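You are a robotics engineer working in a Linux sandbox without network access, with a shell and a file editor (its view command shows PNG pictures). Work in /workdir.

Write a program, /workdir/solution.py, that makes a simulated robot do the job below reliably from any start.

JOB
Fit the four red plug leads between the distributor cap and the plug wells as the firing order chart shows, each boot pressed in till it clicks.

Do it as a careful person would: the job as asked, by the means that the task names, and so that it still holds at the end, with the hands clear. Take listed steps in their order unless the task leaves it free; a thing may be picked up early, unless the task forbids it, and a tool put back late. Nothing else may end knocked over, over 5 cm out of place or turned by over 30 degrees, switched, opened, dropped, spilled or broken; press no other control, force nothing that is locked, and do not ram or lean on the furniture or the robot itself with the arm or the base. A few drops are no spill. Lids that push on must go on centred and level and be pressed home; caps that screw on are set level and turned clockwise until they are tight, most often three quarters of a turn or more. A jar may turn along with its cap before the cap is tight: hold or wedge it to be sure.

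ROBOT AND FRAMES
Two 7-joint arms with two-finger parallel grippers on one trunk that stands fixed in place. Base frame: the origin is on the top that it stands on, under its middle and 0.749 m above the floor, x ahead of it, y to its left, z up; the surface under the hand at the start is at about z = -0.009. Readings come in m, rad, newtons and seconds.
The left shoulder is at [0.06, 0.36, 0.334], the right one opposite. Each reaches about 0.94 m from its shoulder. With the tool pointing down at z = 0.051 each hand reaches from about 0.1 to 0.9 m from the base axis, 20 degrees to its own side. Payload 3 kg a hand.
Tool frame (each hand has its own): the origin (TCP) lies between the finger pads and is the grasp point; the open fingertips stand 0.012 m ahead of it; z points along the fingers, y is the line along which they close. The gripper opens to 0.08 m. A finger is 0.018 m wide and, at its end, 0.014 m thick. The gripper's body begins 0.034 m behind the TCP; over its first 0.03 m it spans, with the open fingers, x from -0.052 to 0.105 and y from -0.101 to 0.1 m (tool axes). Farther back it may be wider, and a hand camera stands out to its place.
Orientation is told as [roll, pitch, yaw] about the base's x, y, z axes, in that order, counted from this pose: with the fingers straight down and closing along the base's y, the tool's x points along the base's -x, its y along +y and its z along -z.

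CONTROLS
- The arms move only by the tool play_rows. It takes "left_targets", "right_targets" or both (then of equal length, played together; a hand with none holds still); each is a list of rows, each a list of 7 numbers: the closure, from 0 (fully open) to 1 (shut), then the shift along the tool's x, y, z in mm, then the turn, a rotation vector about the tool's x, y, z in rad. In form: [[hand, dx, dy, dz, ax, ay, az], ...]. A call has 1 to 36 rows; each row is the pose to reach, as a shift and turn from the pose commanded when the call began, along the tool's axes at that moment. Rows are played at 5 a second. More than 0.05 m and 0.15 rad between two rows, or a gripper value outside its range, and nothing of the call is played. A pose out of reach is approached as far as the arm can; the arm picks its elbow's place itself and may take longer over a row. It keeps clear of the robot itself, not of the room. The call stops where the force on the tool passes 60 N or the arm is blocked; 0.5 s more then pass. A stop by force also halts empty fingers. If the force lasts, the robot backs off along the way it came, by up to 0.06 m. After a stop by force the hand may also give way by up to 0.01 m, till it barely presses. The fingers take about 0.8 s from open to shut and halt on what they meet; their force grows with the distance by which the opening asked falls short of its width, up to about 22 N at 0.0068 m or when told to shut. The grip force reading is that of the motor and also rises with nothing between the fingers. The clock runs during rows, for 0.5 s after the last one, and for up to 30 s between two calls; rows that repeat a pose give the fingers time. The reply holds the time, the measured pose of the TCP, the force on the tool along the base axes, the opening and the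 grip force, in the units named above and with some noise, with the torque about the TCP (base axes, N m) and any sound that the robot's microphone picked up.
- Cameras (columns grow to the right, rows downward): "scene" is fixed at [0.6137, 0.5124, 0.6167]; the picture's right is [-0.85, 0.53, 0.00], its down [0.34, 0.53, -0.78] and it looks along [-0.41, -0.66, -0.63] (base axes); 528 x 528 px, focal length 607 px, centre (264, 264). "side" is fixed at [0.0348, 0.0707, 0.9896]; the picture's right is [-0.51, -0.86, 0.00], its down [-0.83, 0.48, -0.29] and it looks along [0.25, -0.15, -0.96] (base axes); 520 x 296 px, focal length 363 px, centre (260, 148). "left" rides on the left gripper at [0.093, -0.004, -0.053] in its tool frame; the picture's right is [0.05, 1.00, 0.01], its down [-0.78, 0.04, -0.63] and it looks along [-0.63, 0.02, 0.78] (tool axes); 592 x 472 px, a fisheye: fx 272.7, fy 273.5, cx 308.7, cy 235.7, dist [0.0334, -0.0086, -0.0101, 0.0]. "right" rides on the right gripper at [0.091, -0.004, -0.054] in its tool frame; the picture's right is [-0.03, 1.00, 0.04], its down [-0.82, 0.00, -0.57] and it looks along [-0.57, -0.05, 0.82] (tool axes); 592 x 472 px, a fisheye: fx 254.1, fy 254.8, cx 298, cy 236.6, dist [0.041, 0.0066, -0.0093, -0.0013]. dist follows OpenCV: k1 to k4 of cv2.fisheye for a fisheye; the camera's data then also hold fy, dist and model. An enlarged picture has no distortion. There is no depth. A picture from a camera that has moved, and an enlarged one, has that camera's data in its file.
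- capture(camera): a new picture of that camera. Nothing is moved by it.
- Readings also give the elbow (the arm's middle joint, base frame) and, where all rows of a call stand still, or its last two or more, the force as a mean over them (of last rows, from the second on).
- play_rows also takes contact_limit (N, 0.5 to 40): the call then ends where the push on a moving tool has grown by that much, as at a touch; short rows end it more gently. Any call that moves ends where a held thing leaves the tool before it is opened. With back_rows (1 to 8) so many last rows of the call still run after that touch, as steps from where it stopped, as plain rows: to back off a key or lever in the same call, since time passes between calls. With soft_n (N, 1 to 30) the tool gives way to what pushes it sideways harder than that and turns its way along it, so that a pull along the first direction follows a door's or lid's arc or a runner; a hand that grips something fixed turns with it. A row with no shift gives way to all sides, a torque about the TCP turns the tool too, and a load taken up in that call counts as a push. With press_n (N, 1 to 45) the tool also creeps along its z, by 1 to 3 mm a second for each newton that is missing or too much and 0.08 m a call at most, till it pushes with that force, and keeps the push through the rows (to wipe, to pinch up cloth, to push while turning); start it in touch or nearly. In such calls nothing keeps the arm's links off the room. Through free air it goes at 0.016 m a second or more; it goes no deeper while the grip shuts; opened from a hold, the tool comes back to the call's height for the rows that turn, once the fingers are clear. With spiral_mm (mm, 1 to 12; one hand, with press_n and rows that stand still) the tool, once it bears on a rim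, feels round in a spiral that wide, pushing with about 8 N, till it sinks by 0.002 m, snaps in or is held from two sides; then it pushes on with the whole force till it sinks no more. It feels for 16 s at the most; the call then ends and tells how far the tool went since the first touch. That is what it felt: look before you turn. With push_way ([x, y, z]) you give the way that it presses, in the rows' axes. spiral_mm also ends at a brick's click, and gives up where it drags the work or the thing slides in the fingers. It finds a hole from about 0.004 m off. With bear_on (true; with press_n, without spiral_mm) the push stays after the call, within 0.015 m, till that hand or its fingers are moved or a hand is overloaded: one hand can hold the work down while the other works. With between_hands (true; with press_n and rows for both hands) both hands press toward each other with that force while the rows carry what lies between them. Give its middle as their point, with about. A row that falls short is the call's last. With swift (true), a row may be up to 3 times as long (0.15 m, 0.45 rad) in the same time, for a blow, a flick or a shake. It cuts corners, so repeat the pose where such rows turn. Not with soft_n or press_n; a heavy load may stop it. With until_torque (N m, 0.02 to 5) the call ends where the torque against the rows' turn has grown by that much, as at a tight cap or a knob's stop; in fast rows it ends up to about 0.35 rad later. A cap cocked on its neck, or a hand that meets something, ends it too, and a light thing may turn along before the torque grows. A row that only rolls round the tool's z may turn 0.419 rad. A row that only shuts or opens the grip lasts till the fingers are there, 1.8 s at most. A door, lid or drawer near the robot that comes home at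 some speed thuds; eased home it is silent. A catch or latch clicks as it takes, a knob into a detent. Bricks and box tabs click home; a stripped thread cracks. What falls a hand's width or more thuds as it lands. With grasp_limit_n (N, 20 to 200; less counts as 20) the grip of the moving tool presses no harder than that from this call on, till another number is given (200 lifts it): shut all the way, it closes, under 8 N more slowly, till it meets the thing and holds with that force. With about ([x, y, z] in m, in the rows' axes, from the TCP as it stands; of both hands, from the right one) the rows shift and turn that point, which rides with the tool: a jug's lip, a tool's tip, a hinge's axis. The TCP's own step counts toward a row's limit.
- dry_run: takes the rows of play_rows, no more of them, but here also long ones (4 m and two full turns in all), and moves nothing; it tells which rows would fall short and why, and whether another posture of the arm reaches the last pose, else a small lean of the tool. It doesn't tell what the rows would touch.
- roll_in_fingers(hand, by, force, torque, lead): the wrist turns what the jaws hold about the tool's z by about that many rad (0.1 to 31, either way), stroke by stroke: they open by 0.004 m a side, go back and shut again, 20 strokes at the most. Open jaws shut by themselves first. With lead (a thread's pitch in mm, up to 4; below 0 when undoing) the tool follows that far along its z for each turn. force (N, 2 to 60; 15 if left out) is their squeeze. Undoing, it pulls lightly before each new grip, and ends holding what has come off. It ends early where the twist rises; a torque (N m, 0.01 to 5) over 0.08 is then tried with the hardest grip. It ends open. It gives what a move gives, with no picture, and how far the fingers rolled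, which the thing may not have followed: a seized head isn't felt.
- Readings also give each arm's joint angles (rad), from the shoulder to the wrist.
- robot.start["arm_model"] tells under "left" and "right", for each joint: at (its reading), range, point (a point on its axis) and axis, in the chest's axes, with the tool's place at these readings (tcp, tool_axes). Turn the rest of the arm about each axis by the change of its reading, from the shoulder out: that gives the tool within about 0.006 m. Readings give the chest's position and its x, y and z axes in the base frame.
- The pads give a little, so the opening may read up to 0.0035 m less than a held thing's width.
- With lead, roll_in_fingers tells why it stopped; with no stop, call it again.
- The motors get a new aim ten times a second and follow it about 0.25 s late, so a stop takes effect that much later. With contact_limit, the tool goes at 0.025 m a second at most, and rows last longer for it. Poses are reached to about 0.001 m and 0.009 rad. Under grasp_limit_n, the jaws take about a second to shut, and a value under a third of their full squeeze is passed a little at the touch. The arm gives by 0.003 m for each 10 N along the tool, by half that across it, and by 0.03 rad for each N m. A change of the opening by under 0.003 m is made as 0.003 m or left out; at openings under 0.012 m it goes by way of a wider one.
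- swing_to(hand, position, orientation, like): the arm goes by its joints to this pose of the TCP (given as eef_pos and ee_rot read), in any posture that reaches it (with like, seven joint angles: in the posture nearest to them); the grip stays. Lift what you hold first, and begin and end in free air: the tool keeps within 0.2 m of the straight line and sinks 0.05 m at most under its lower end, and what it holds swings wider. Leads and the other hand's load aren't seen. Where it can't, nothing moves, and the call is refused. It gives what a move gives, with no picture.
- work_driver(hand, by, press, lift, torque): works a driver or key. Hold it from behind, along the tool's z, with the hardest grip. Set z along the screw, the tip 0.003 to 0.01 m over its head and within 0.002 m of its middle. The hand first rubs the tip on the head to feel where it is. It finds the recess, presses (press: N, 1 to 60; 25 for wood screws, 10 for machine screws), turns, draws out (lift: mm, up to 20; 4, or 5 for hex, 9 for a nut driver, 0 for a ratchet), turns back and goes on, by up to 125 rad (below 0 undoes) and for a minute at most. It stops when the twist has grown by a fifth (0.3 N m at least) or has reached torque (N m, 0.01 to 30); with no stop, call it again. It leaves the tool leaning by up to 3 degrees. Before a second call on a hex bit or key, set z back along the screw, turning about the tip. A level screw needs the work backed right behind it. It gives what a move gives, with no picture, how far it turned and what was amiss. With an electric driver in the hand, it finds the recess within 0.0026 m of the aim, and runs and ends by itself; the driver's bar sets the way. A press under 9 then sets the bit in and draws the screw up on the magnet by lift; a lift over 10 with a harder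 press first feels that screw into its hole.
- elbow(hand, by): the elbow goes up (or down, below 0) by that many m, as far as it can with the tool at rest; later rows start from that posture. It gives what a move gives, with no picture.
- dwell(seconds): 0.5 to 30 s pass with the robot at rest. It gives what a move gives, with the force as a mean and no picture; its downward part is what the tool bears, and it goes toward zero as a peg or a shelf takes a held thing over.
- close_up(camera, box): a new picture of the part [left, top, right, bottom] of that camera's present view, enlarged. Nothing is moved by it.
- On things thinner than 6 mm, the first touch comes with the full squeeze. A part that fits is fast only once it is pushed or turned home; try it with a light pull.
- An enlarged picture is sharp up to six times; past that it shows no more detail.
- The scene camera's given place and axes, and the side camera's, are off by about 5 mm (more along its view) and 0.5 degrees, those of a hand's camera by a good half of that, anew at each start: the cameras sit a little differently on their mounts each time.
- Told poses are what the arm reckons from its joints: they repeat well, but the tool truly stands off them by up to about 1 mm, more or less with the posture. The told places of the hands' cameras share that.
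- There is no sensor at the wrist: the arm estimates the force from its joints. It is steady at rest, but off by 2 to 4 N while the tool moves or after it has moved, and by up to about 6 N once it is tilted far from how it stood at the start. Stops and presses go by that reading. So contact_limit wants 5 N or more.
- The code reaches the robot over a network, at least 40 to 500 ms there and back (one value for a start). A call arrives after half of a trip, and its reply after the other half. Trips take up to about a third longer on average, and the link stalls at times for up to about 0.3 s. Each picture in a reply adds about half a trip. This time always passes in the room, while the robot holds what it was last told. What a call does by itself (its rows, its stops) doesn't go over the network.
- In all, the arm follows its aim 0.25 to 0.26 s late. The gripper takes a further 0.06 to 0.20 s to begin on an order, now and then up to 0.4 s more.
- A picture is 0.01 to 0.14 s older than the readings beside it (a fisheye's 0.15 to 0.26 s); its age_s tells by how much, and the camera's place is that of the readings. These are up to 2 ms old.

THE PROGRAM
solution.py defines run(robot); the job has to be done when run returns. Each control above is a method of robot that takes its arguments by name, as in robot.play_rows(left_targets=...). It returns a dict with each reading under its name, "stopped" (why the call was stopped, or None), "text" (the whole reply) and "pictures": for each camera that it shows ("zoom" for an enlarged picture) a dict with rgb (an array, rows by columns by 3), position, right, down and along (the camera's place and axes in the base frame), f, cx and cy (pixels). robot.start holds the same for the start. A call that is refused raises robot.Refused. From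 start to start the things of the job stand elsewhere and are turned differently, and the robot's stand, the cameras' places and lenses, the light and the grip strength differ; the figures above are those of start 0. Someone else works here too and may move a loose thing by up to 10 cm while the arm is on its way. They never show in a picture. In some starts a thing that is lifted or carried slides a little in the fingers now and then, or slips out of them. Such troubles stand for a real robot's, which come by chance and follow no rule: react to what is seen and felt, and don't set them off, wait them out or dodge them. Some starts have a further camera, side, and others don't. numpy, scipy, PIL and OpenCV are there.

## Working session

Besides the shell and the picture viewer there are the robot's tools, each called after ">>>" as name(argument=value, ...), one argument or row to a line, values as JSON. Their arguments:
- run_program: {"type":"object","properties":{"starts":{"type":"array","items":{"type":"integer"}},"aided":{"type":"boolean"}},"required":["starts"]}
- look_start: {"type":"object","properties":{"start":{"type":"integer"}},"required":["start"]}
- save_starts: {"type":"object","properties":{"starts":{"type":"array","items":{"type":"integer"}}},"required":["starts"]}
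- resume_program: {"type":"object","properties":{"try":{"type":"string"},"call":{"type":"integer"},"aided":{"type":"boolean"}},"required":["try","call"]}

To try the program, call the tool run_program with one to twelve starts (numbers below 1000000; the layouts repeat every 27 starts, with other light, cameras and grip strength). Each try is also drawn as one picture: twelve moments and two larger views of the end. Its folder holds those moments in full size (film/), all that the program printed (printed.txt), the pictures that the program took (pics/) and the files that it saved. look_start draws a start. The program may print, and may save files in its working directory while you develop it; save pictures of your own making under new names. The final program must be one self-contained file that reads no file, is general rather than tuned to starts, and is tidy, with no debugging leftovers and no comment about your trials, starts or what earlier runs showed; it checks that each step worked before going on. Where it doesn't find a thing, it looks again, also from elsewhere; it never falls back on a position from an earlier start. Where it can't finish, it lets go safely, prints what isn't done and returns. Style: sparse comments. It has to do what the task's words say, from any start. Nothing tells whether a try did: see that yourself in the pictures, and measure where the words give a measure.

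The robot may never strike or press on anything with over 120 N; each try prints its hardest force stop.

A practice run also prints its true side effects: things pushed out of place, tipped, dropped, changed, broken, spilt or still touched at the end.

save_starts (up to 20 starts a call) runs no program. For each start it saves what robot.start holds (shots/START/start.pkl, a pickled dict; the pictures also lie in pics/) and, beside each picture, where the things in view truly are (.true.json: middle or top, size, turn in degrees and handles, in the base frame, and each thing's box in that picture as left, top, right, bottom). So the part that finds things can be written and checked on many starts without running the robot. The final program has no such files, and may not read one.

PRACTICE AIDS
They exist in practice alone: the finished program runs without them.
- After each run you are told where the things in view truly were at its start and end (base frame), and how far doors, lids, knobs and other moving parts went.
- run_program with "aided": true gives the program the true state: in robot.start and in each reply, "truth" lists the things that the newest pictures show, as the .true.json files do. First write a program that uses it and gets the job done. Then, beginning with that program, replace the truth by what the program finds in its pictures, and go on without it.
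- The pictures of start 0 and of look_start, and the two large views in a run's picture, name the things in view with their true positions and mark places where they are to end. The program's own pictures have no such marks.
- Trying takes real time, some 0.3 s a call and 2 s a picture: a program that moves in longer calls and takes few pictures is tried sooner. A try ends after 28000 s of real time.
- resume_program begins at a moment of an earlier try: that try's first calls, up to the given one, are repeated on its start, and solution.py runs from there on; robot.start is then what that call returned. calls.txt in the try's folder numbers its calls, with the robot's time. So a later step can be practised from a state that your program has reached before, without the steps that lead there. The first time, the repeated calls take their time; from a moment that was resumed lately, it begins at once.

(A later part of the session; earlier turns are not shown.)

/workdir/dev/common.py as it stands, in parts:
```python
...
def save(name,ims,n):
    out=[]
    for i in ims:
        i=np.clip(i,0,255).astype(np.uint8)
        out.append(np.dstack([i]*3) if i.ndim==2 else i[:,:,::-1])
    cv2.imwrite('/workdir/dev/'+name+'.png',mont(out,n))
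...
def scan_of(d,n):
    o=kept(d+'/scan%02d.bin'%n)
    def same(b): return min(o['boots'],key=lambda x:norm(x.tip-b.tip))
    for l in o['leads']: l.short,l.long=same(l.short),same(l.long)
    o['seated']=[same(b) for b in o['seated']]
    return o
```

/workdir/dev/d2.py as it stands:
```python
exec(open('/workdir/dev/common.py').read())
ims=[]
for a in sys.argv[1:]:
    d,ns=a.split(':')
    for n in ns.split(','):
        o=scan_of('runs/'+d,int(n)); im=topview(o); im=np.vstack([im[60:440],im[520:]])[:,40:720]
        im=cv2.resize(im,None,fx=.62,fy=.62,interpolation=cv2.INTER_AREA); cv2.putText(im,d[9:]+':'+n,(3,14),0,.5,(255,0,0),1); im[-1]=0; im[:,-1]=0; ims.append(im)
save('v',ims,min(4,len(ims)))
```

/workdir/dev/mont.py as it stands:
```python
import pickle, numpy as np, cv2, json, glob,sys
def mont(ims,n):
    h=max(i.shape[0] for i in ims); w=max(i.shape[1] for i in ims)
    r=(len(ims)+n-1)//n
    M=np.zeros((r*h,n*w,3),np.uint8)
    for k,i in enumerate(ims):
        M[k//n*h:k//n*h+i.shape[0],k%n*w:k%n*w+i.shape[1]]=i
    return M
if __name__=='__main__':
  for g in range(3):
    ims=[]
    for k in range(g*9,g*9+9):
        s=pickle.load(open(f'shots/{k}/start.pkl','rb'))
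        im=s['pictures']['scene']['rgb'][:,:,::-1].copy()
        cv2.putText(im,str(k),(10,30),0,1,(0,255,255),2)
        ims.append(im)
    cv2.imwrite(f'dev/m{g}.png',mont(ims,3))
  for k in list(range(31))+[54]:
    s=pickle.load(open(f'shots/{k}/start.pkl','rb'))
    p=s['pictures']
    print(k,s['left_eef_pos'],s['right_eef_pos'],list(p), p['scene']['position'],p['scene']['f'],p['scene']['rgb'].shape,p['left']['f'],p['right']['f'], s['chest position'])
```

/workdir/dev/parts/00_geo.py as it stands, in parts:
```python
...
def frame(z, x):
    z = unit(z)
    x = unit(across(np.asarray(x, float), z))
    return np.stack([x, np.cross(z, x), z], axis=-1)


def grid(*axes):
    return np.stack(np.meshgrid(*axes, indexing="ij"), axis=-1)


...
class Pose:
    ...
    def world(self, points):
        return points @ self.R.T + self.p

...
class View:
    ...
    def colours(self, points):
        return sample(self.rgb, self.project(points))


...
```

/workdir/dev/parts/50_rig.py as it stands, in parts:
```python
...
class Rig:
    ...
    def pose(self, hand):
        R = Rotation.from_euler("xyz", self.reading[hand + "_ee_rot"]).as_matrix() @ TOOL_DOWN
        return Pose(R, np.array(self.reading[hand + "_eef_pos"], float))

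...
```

>>> run_program(
  starts=[81,0,20,53,78,135],
  aided=true,
)

```text
start 81: the program ran to its end; ended at 1294 s after 737 calls; force stops 0; side effects: none; picture: runs/026_start81/film.png
truly, at the start (base frame, m): plug lead middle [0.203, -0.009, -0.004]; short lead boot middle [0.225, 0.207, -0.001], turned -6.0 degrees; long lead boot middle [0.178, -0.238, 0.001], turned -6.0 degrees; plug lead middle [0.219, -0.115, -0.004]; short lead boot middle [0.254, 0.1, -0.001], turned -9.0 degrees; long lead boot middle [0.181, -0.342, 0.001], turned -9.0 degrees; plug lead middle [0.27, -0.185, 0.0]; short lead boot middle [0.29, 0.03, -0.001], turned 172.0 degrees; long lead boot middle [0.292, -0.41, 0.001], turned 15.0 degrees; plug lead middle [0.3, -0.025, 0.001]; short lead boot middle [0.378, 0.176, -0.001], turned 154.0 degrees; long lead boot middle [0.273, -0.25, 0.002], turned 2.0 degrees; firing order chart middle [0.591, -0.137, 0.121], turned -103.0 degrees; shimmed tappet middle [0.419, -0.525, 0.004], turned -53.0 degrees; shimmed tappet middle [0.305, -0.536, 0.004], turned -110.0 degrees; camshaft middle [0.295, -0.616, 0.034], turned 171.0 degrees
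truly, at the end (base frame, m): plug lead middle [0.394, -0.152, 0.161]; short lead boot middle [0.438, -0.056, 0.08], turned 43.0 degrees; long lead boot middle [0.38, -0.279, 0.056], turned -18.0 degrees; plug lead middle [0.431, -0.131, 0.175]; short lead boot middle [0.445, -0.016, 0.08], turned 4.0 degrees; long lead boot middle [0.388, -0.232, 0.056], turned 83.0 degrees; plug lead middle [0.32, -0.086, 0.069]; short lead boot middle [0.396, -0.05, 0.08], turned -126.0 degrees; long lead boot middle [0.138, -0.148, 0.001], turned -91.0 degrees; plug lead middle [0.424, -0.106, 0.176]; short lead boot middle [0.404, -0.009, 0.08], turned -48.0 degrees; long lead boot middle [0.403, -0.137, 0.056], turned 133.0 degrees; camshaft middle [0.295, -0.616, 0.034], turned 171.0 degrees; shimmed tappet middle [0.305, -0.536, 0.004], turned -110.0 degrees; shimmed tappet middle [0.419, -0.525, 0.004], turned -53.0 degrees
Looking again: the next lead was not made out.
Looking again: the next lead was not made out.
Looking again: the next lead was not made out.
Looking again: the next lead was not made out.
Looking again: the next lead was not made out.
Looking again: the next lead was not made out.
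Not done: no boot in well 2.

start 0: the program ran to its end; ended at 1469 s after 676 calls; force stops 0; side effects: none; picture: runs/026_start0/film.png
truly, at the start (base frame, m): plug lead middle [0.203, -0.009, -0.004]; short lead boot middle [0.225, 0.207, -0.001], turned -6.0 degrees; long lead boot middle [0.178, -0.238, 0.001], turned -6.0 degrees; plug lead middle [0.219, -0.115, -0.004]; short lead boot middle [0.254, 0.1, -0.001], turned -9.0 degrees; long lead boot middle [0.182, -0.342, 0.001], turned -9.0 degrees; plug lead middle [0.276, -0.168, -0.002]; short lead boot middle [0.295, 0.047, -0.001], turned 5.0 degrees; long lead boot middle [0.285, -0.395, 0.001], turned 11.0 degrees; plug lead middle [0.309, -0.009, -0.001]; short lead boot middle [0.4, 0.185, -0.001], turned -33.0 degrees; long lead boot middle [0.26, -0.232, 0.01], turned 0.0 degrees; firing order chart middle [0.591, -0.137, 0.121], turned -103.0 degrees; shimmed tappet middle [0.42, -0.525, 0.004], turned -53.0 degrees; shimmed tappet middle [0.306, -0.536, 0.004], turned -110.0 degrees; shimmed tappet middle [0.244, -0.484, 0.004], turned -127.0 degrees
truly, at the end (base frame, m): plug lead middle [0.375, -0.097, 0.168]; short lead boot middle [0.397, -0.049, 0.08], turned 1.0 degrees; long lead boot middle [0.396, -0.184, 0.056], turned 1.0 degrees; plug lead middle [0.405, -0.074, 0.186]; short lead boot middle [0.404, -0.008, 0.08], turned 3.0 degrees; long lead boot middle [0.403, -0.137, 0.058], turned 49.0 degrees; plug lead middle [0.417, -0.179, 0.174]; short lead boot middle [0.438, -0.056, 0.08], turned 9.0 degrees; long lead boot middle [0.38, -0.279, 0.056], turned -156.0 degrees; plug lead middle [0.419, -0.145, 0.169]; short lead boot middle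 [0.445, -0.016, 0.08], turned -1.0 degrees; long lead boot middle [0.388, -0.231, 0.059], turned -105.0 degrees; camshaft middle [0.295, -0.616, 0.034], turned 171.0 degrees; shimmed tappet middle [0.306, -0.536, 0.004], turned -110.0 degrees; shimmed tappet middle [0.42, -0.525, 0.004], turned -53.0 degrees
All four leads are fitted.

start 20: the program ran to its end; ended at 1390 s after 707 calls; force stops 0; side effects: none; picture: runs/026_start20/film.png
truly, at the start (base frame, m): plug lead middle [0.176, 0.002, -0.002]; short lead boot middle [0.195, 0.221, 0.001], turned -5.0 degrees; long lead boot middle [0.154, -0.232, 0.003], turned -5.0 degrees; plug lead middle [0.254, 0.117, -0.002]; short lead boot middle [0.262, 0.337, 0.001], turned -2.0 degrees; long lead boot middle [0.245, -0.118, 0.003], turned -2.0 degrees; plug lead middle [0.265, -0.062, -0.002]; short lead boot middle [0.276, 0.158, 0.001], turned -3.0 degrees; long lead boot middle [0.254, -0.297, 0.003], turned -3.0 degrees; plug lead middle [0.336, -0.072, -0.002]; short lead boot middle [0.351, 0.148, 0.001], turned -4.0 degrees; long lead boot middle [0.32, -0.306, 0.003], turned -4.0 degrees; firing order chart middle [0.606, -0.092, 0.122], turned -97.0 degrees; shimmed tappet middle [0.448, -0.405, 0.006], turned -115.0 degrees; shimmed tappet middle [0.381, -0.368, 0.006], turned -66.0 degrees
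truly, at the end (base frame, m): plug lead middle [0.435, 0.01, 0.134]; short lead boot middle [0.455, 0.138, 0.093], turned 19.0 degrees; long lead boot middle [0.416, -0.113, 0.066], turned -43.0 degrees; plug lead middle [0.423, -0.039, 0.184]; short lead boot middle [0.451, 0.09, 0.093], turned 47.0 degrees; long lead boot middle [0.412, -0.167, 0.066], turned 133.0 degrees; plug lead middle [0.414, 0.06, 0.201]; short lead boot middle [0.407, 0.141, 0.092], turned -49.0 degrees; long lead boot middle [0.422, -0.004, 0.066], turned -173.0 degrees; plug lead middle [0.405, 0.016, 0.2]; short lead boot middle [0.404, 0.094, 0.092], turned 92.0 degrees; long lead boot middle [0.418, -0.059, 0.066], turned 21.0 degrees; camshaft middle [0.362, -0.492, 0.03], turned 177.0 degrees
Looking again: a pose was out of reach.
All four leads are fitted.

start 53: the program ran to its end; ended at 1268 s after 688 calls; force stops 0; side effects: none; picture: runs/026_start53/film.png
truly, at the start (base frame, m): plug lead middle [0.253, -0.274, -0.005]; short lead boot middle [0.124, -0.099, -0.002], turned 36.0 degrees; long lead boot middle [0.389, -0.46, 0.0], turned 36.0 degrees; plug lead middle [0.19, -0.098, -0.005]; short lead boot middle [0.07, 0.083, -0.002], turned 33.0 degrees; long lead boot middle [0.317, -0.291, 0.0], turned 33.0 degrees; plug lead middle [0.269, -0.176, -0.005]; short lead boot middle [0.152, 0.008, -0.002], turned 33.0 degrees; long lead boot middle [0.393, -0.37, 0.0], turned 33.0 degrees; plug lead middle [0.321, -0.146, -0.005]; short lead boot middle [0.189, 0.026, -0.002], turned 37.0 degrees; long lead boot middle [0.46, -0.33, 0.0], turned 37.0 degrees; firing order chart middle [0.508, 0.076, 0.12], turned -65.0 degrees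; shimmed tappet middle [0.431, -0.558, 0.003], turned -49.0 degrees; shimmed tappet middle [0.477, -0.5, 0.003], turned -6.0 degrees; shimmed tappet middle [0.544, -0.392, 0.003], turned -50.0 degrees
truly, at the end (base frame, m): plug lead middle [0.409, -0.112, 0.176]; short lead boot middle [0.356, -0.004, 0.08], turned 93.0 degrees; long lead boot middle [0.461, -0.212, 0.056], turned 101.0 degrees; plug lead middle [0.361, -0.074, 0.186]; short lead boot middle [0.32, -0.026, 0.08], turned 90.0 degrees; long lead boot middle [0.409, -0.13, 0.056], turned 133.0 degrees; plug lead middle [0.355, -0.053, 0.184]; short lead boot middle [0.297, 0.01, 0.08], turned -21.0 degrees; long lead boot middle [0.383, -0.088, 0.056], turned -137.0 degrees; plug lead middle [0.392, -0.07, 0.178]; short lead boot middle [0.334, 0.032, 0.08], turned 100.0 degrees; long lead boot middle [0.435, -0.171, 0.056], turned 128.0 degrees; shimmed tappet middle [0.431, -0.558, 0.003], turned -49.0 degrees
Looking again: the hand did not get down to the lead.
All four leads are fitted.

start 78: the program ran to its end; ended at 991 s after 509 calls; force stops 0; side effects: none; picture: runs/026_start78/film.png
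truly, at the start (base frame, m): plug lead middle [0.171, -0.033, -0.002]; short lead boot middle [0.099, 0.175, 0.001], turned 19.0 degrees; long lead boot middle [0.248, -0.254, 0.003], turned 19.0 degrees; plug lead middle [0.231, 0.046, -0.002]; short lead boot middle [0.182, 0.26, 0.001], turned 13.0 degrees; long lead boot middle [0.281, -0.182, 0.003], turned 13.0 degrees; plug lead middle [0.273, 0.047, -0.002]; short lead boot middle [0.225, 0.261, 0.001], turned 13.0 degrees; long lead boot middle [0.324, -0.181, 0.003], turned 13.0 degrees; plug lead middle [0.321, 0.119, -0.002]; short lead boot middle [0.285, 0.336, 0.001], turned 9.0 degrees; long lead boot middle [0.357, -0.112, 0.003], turned 9.0 degrees; firing order chart middle [0.601, 0.187, 0.125], turned -85.0 degrees; shimmed tappet middle [0.585, -0.295, 0.005], turned -43.0 degrees; shimmed tappet middle [0.487, -0.306, 0.005], turned -94.0 degrees; camshaft middle [0.483, -0.405, 0.032], turned -167.0 degrees
truly, at the end (base frame, m): plug lead middle [0.392, 0.094, 0.197]; short lead boot middle [0.362, 0.167, 0.09], turned 64.0 degrees; long lead boot middle [0.416, 0.028, 0.064], turned 85.0 degrees; plug lead middle [0.383, 0.144, 0.197]; short lead boot middle [0.352, 0.212, 0.09], turned 71.0 degrees; long lead boot middle [0.405, 0.08, 0.064], turned 132.0 degrees; plug lead middle [0.425, 0.046, 0.184]; short lead boot middle [0.407, 0.177, 0.09], turned 62.0 degrees; long lead boot middle [0.44, -0.075, 0.064], turned -170.0 degrees; plug lead middle [0.421, 0.097, 0.186]; short lead boot middle [0.397, 0.222, 0.09], turned 71.0 degrees; long lead boot middle [0.428, -0.023, 0.064], turned 154.0 degrees
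All four leads are fitted.

start 135: the program ran to its end; ended at 1486 s after 783 calls; force stops 0; side effects: none; picture: runs/026_start135/film.png
truly, at the start (base frame, m): plug lead middle [0.203, -0.009, -0.004]; short lead boot middle [0.225, 0.207, -0.001], turned -6.0 degrees; long lead boot middle [0.178, -0.238, 0.001], turned -6.0 degrees; plug lead middle [0.219, -0.115, -0.004]; short lead boot middle [0.254, 0.1, -0.001], turned -9.0 degrees; long lead boot middle [0.181, -0.342, 0.001], turned -9.0 degrees; plug lead middle [0.279, -0.183, -0.002]; short lead boot middle [0.29, 0.032, -0.001], turned 6.0 degrees; long lead boot middle [0.296, -0.411, 0.001], turned 14.0 degrees; plug lead middle [0.302, -0.022, -0.001]; short lead boot middle [0.368, 0.184, -0.001], turned -23.0 degrees; long lead boot middle [0.272, -0.249, 0.01], turned 3.0 degrees; shimmed tappet middle [0.419, -0.525, 0.004], turned -53.0 degrees; shimmed tappet middle [0.305, -0.536, 0.004], turned -110.0 degrees; camshaft middle [0.295, -0.616, 0.034], turned 171.0 degrees; shimmed tappet middle [0.244, -0.484, 0.004], turned -127.0 degrees
truly, at the end (base frame, m): plug lead middle [0.392, -0.131, 0.184]; short lead boot middle [0.397, -0.05, 0.08], turned 9.0 degrees; long lead boot middle [0.396, -0.185, 0.056], turned -38.0 degrees; plug lead middle [0.413, -0.08, 0.185]; short lead boot middle [0.404, -0.008, 0.08], turned 5.0 degrees; long lead boot middle [0.403, -0.137, 0.056], turned 77.0 degrees; plug lead middle [0.426, -0.182, 0.171]; short lead boot middle [0.438, -0.056, 0.08], turned 40.0 degrees; long lead boot middle [0.38, -0.279, 0.056], turned -180.0 degrees; plug lead middle [0.418, -0.128, 0.178]; short lead boot middle [0.445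, -0.016, 0.08], turned 0.0 degrees; long lead boot middle [0.388, -0.232, 0.056], turned -80.0 degrees; camshaft middle [0.295, -0.616, 0.034], turned 171.0 degrees; shimmed tappet middle [0.305, -0.536, 0.004], turned -110.0 degrees; shimmed tappet middle [0.419, -0.525, 0.004], turned -53.0 degrees
Looking again: the fingers did not close on the lead.
All four leads are fitted.
```

```bash
cd /workdir && python3 dev/sum.py 026_start81 026_start0 026_start20 026_start135 | cut -c1-170; python3 dev/d2.py 026_start81:3,4,10,12
```

```text
== 026_start81
0) llllssss --* --* -- -- | h5 s (-18,20,0) l c2.2 g0.3 sl50 ro0 sk0 az-12 #55 P39!
1) llllsss 5- --* --* -- | h2 l (-12,-13,3) l c6.8 g0.9 sl50 ro0 sk-15 az-22 #108 P45!
2) lllsss 52 --* --* -- | h6 s (-23,30,0) r c3.0 g0.7 sl57 ro0 sk0 az28 #177 H1(.28,0mm,-5°) P33!
3) lllss 52 6- --* --* | h- l (-14,-18,3) l c8.3 g4.3 sl78 ro0 sk1 az-148 #235
4) lllss 52 6- --* --* | h3 l (-20,-14,1) l c5.3 g2.5 sl50 ro9 sk-15 az-12 #275 H1(.14,-1mm,0°) H2(.59,-1mm,-5°) P45!
5) llss 52 63 --* --* | h4 s (-7,30,0) l c2.4 g0.3 sl50 ro0 sk0 az-17 #345 P33!
6) lls 52 63 4-* --* | h- s (-12,14,0) l c3.7 g0.4 sl110 ro0 sk0 az-95 #396
7) lls 52 63 4- -- | h0 l (-14,-17,2) l c5.7 g1.5 sl50 ro33 sk-15 az-12 #443 P39!
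8) ls 52 63 40 -- | h7 s (-6,48,1) l c2.7 g0.0 sl50 ro0 sk0 az-6 #517 P39!
9) l 52* 63 40* 7- | h- l (-7,-2,1) l c9.4 g4.4 sl92 ro18 sk64 az36 #575
10) ls 52 63 40 -- T:the next lead was not made out
11) ls 52 63 40 -- T:the next lead was not made out
12) ls 52 63 40 -- T:the next lead was not made out
13) ls 52 63* 40 -- T:the next lead was not made out
14) ls 52 63 40* -- T:the next lead was not made out
15) ls 52 63 40 -- T:the next lead was not made out
16) ls 52 63 40 --
cpu 342 rssMB 552
== 026_start0
0) llllssss -- --* -- -- | h5 s (-5,31,0) l c2.3 g0.3 sl50 ro0 sk0 az-17 #55 P21!
1) llllsss 5-* -- -- --* | h- s (-6,15,1) r c9.5 g6.7 sl72 ro15 sk46 az82 #104
2) llllsss -- -- --* 5- | h2 l (-8,25,1) l c5.1 g2.0 sl57 ro-24 sk-15 az-28 #145 H1(.34,-5mm,-1°) RG H1(.40,-1mm,-6°) H2(.52,-1mm,-8°) P45!
3) lllsss 52* -- -- -- | h6 s (-4,4,28) l c2.5 g0.0 sl50 ro0 sk0 az-6 #231 P14!
4) lllss 52 6- -- -- | h3 l (-6,-7,3) l c3.4 g0.5 sl50 ro21 sk0 az-12 #285 P21!
5) llss 52 63 -- -- | h4 s (-18,20,0) l c2.2 g0.2 sl50 ro0 sk0 az-12 #350 P21!
6) lls 52 63 4- -- | h- l (-11,-15,3) l c7.8 g0.5 sl52 ro0 sk0 az-139 #406
7) lls 52 63 4- --* | h0 l (-26,-6,3) l c5.7 g0.4 sl57 ro0 sk0 az-22 #450 P21!
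8) ls 52 63 40 -- | h7 s (-23,30,0) l c2.9 g0.3 sl50 ro0 sk0 az-12 #507 H1(.31,0mm,5°) P21!
9) l 52 63 40 7- | h- l (-18,-14,4) l c8.6 g3.9 sl78 ro29 sk-3 az-144 #564
10) l 52 63 40 7- | h1 l (-23,-8,1) l c4.6 g1.5 sl50 ro2 sk-28 az-12 #611 H1(.07,5mm,-1°) H2(.53,5mm,-1°) P21!
11)  52 63 40 71
cpu 313 rssMB 562
== 026_start20
0) llllssss -- -- -- -- | h5 s (-23,20,0) l c3.3 g0.3 sl50 ro0 sk0 az-6 #55 P27!
1) llllsss 5- -- --* --* | h- l (-14,-8,1) l c7.5 g3.2 sl123 ro0 sk16 az37 #111
2) llllsss --* --* --* 5- | h2 l (-20,-5,2) r c4.2 g1.2 sl50 ro-10 sk-15 az6 #157 ref ref ref ref ref ref T:a pose was out of reach
3) llllsss 5- --* --* --* | h2 l (-20,-5,1) l c6.0 g3.0 sl64 ro-8 sk0 az-22 #213 P27!
4) lllsss 52 -- -- -- | h6 s (-17,32,0) r c4.6 g1.6 sl64 ro1 sk15 az28 #272 P27!
5) lllss 52 6- -- --* | h3 l (-10,-17,4) l c4.8 g0.9 sl50 ro-21 sk15 az70 #329 H2(.49,4mm,2°) P33!
6) llss 52 63 -- -- | h4 s (-15,15,0) l c3.8 g1.2 sl50 ro0 sk-15 az-70 #383 P21!
7) lls 52 63 4- --* | h0 l (-10,-15,4) l c3.6 g0.8 sl50 ro1 sk-15 az-12 #436 P27!
8) ls 52 63 40 -- | h- s (-7,14,0) l c13.5 g8.5 sl98 ro-3 sk17 az-82 #511
9) ls 52 63 40 -- | h7 s (-9,14,0) r c5.9 g3.0 sl64 ro0 sk-28 az28 #554 P33!
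10) l 52 63 40 7- | h1 l (-10,-19,3) l c4.2 g0.7 sl64 ro0 sk0 az-12 #631 P39!
11)  63 40 71
cpu 296 rssMB 549
== 026_start135
0) llllssss -- -- --* -- | h5 s (-8,30,0) l c2.3 g0.2 sl50 ro0 sk0 az-17 #55 P27!
1) llllsss 5-* -- --* -- | h- s (-6,13,1) r c7.2 g4.7 sl89 ro31 sk13 az88 #105 T:the fingers did not close on the lead
2) llllsss 5-* --* -- -- | h- s (-6,14,0) l c11.4 g8.4 sl89 ro-1 sk20 az89 #141
3) llllsss 5- --* -- -- | h2 l (-15,29,1) l c3.2 g0.6 sl57 ro8 sk0 az-22 #185 P39!
4) lllsss 52 -- -- -- | h6 s (-3,9,23) l c3.2 g0.3 sl50 ro8 sk0 az0 #242 P21!
5) lllss 52 6- -- -- | h3 l (-9,-5,2) l c4.0 g0.9 sl50 ro27 sk0 az-12 #304 P27!
6) llss 52 63 -- -- | h4 s (-18,20,0) l c2.3 g0.3 sl50 ro0 sk0 az-12 #382 P27!
7) lls 52 63 4- -- | h0 l (-14,-14,3) l c6.8 g1.0 sl50 ro1 sk15 az-22 #440 P27!
8) ls 52 63 40 -- | h7 s (-23,30,0) l c2.7 g0.3 sl50 ro0 sk0 az-6 #510 P27!
9) l 52 63 40 7- | h- l (-19,-14,4) l c7.1 g2.6 sl80 ro28 sk-2 az-144 #574
10) l 52 63 40 7- | h- l (-26,-12,3) l c9.3 g4.9 sl64 ro12 sk34 az-144 #623
11) l 52 63 40* 7- | h- l (8,38,3) r c7.4 g3.4 sl86 ro16 sk6 az114 #667
12) l 52 63 40 7- | h1 l (-17,37,2) l c5.2 g0.8 sl57 ro-26 sk0 az-12 #706 ref ref P50!
13)  52 63 40 71
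cpu 355 rssMB 546
```

View /workdir/dev/v.png

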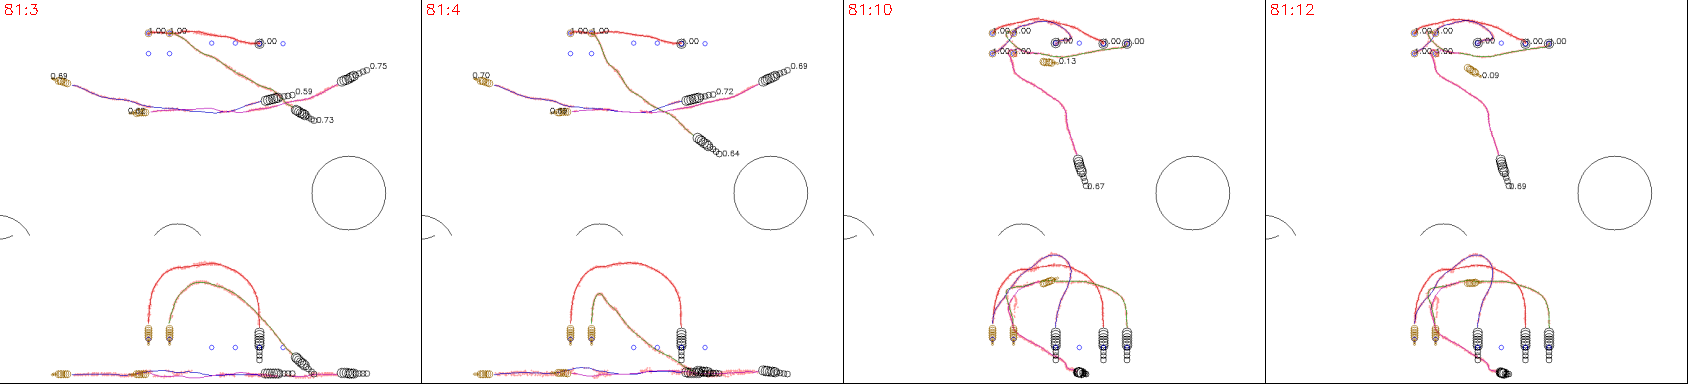

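```bash
cd /workdir && cat > dev/e13.py <<'E'
exec(open('/workdir/dev/common.py').read())
ims=[]
for a in sys.argv[1:]:
    d,n=a.split(':'); o=scan_of('runs/'+d,int(n)); S=o['stand']; c=S.pose.world(np.array([-.02,0,.11])); R=.17
    for v in [o['views'][i] for i in (0,2,3,-1)]:
        A=frame(c-v.pose.p,-S.pose.R[:,1]); g=np.linspace(-R,R,360); h=np.linspace(-R*.7,R*.7,252)
        im=v.colours(c+grid(h,g)[...,::-1]@A[:,:2].T); ims.append(255*(np.clip(im,0,255)/255)**.8)
save('v2',ims,4)
E
python3 dev/e13.py 026_start81:10 026_start20:11 026_start0:11; python3 dev/d2.py 026_start0:1,2,3 026_start81:9 026_start135:3,4,10,11
```

```text
(no output)
```

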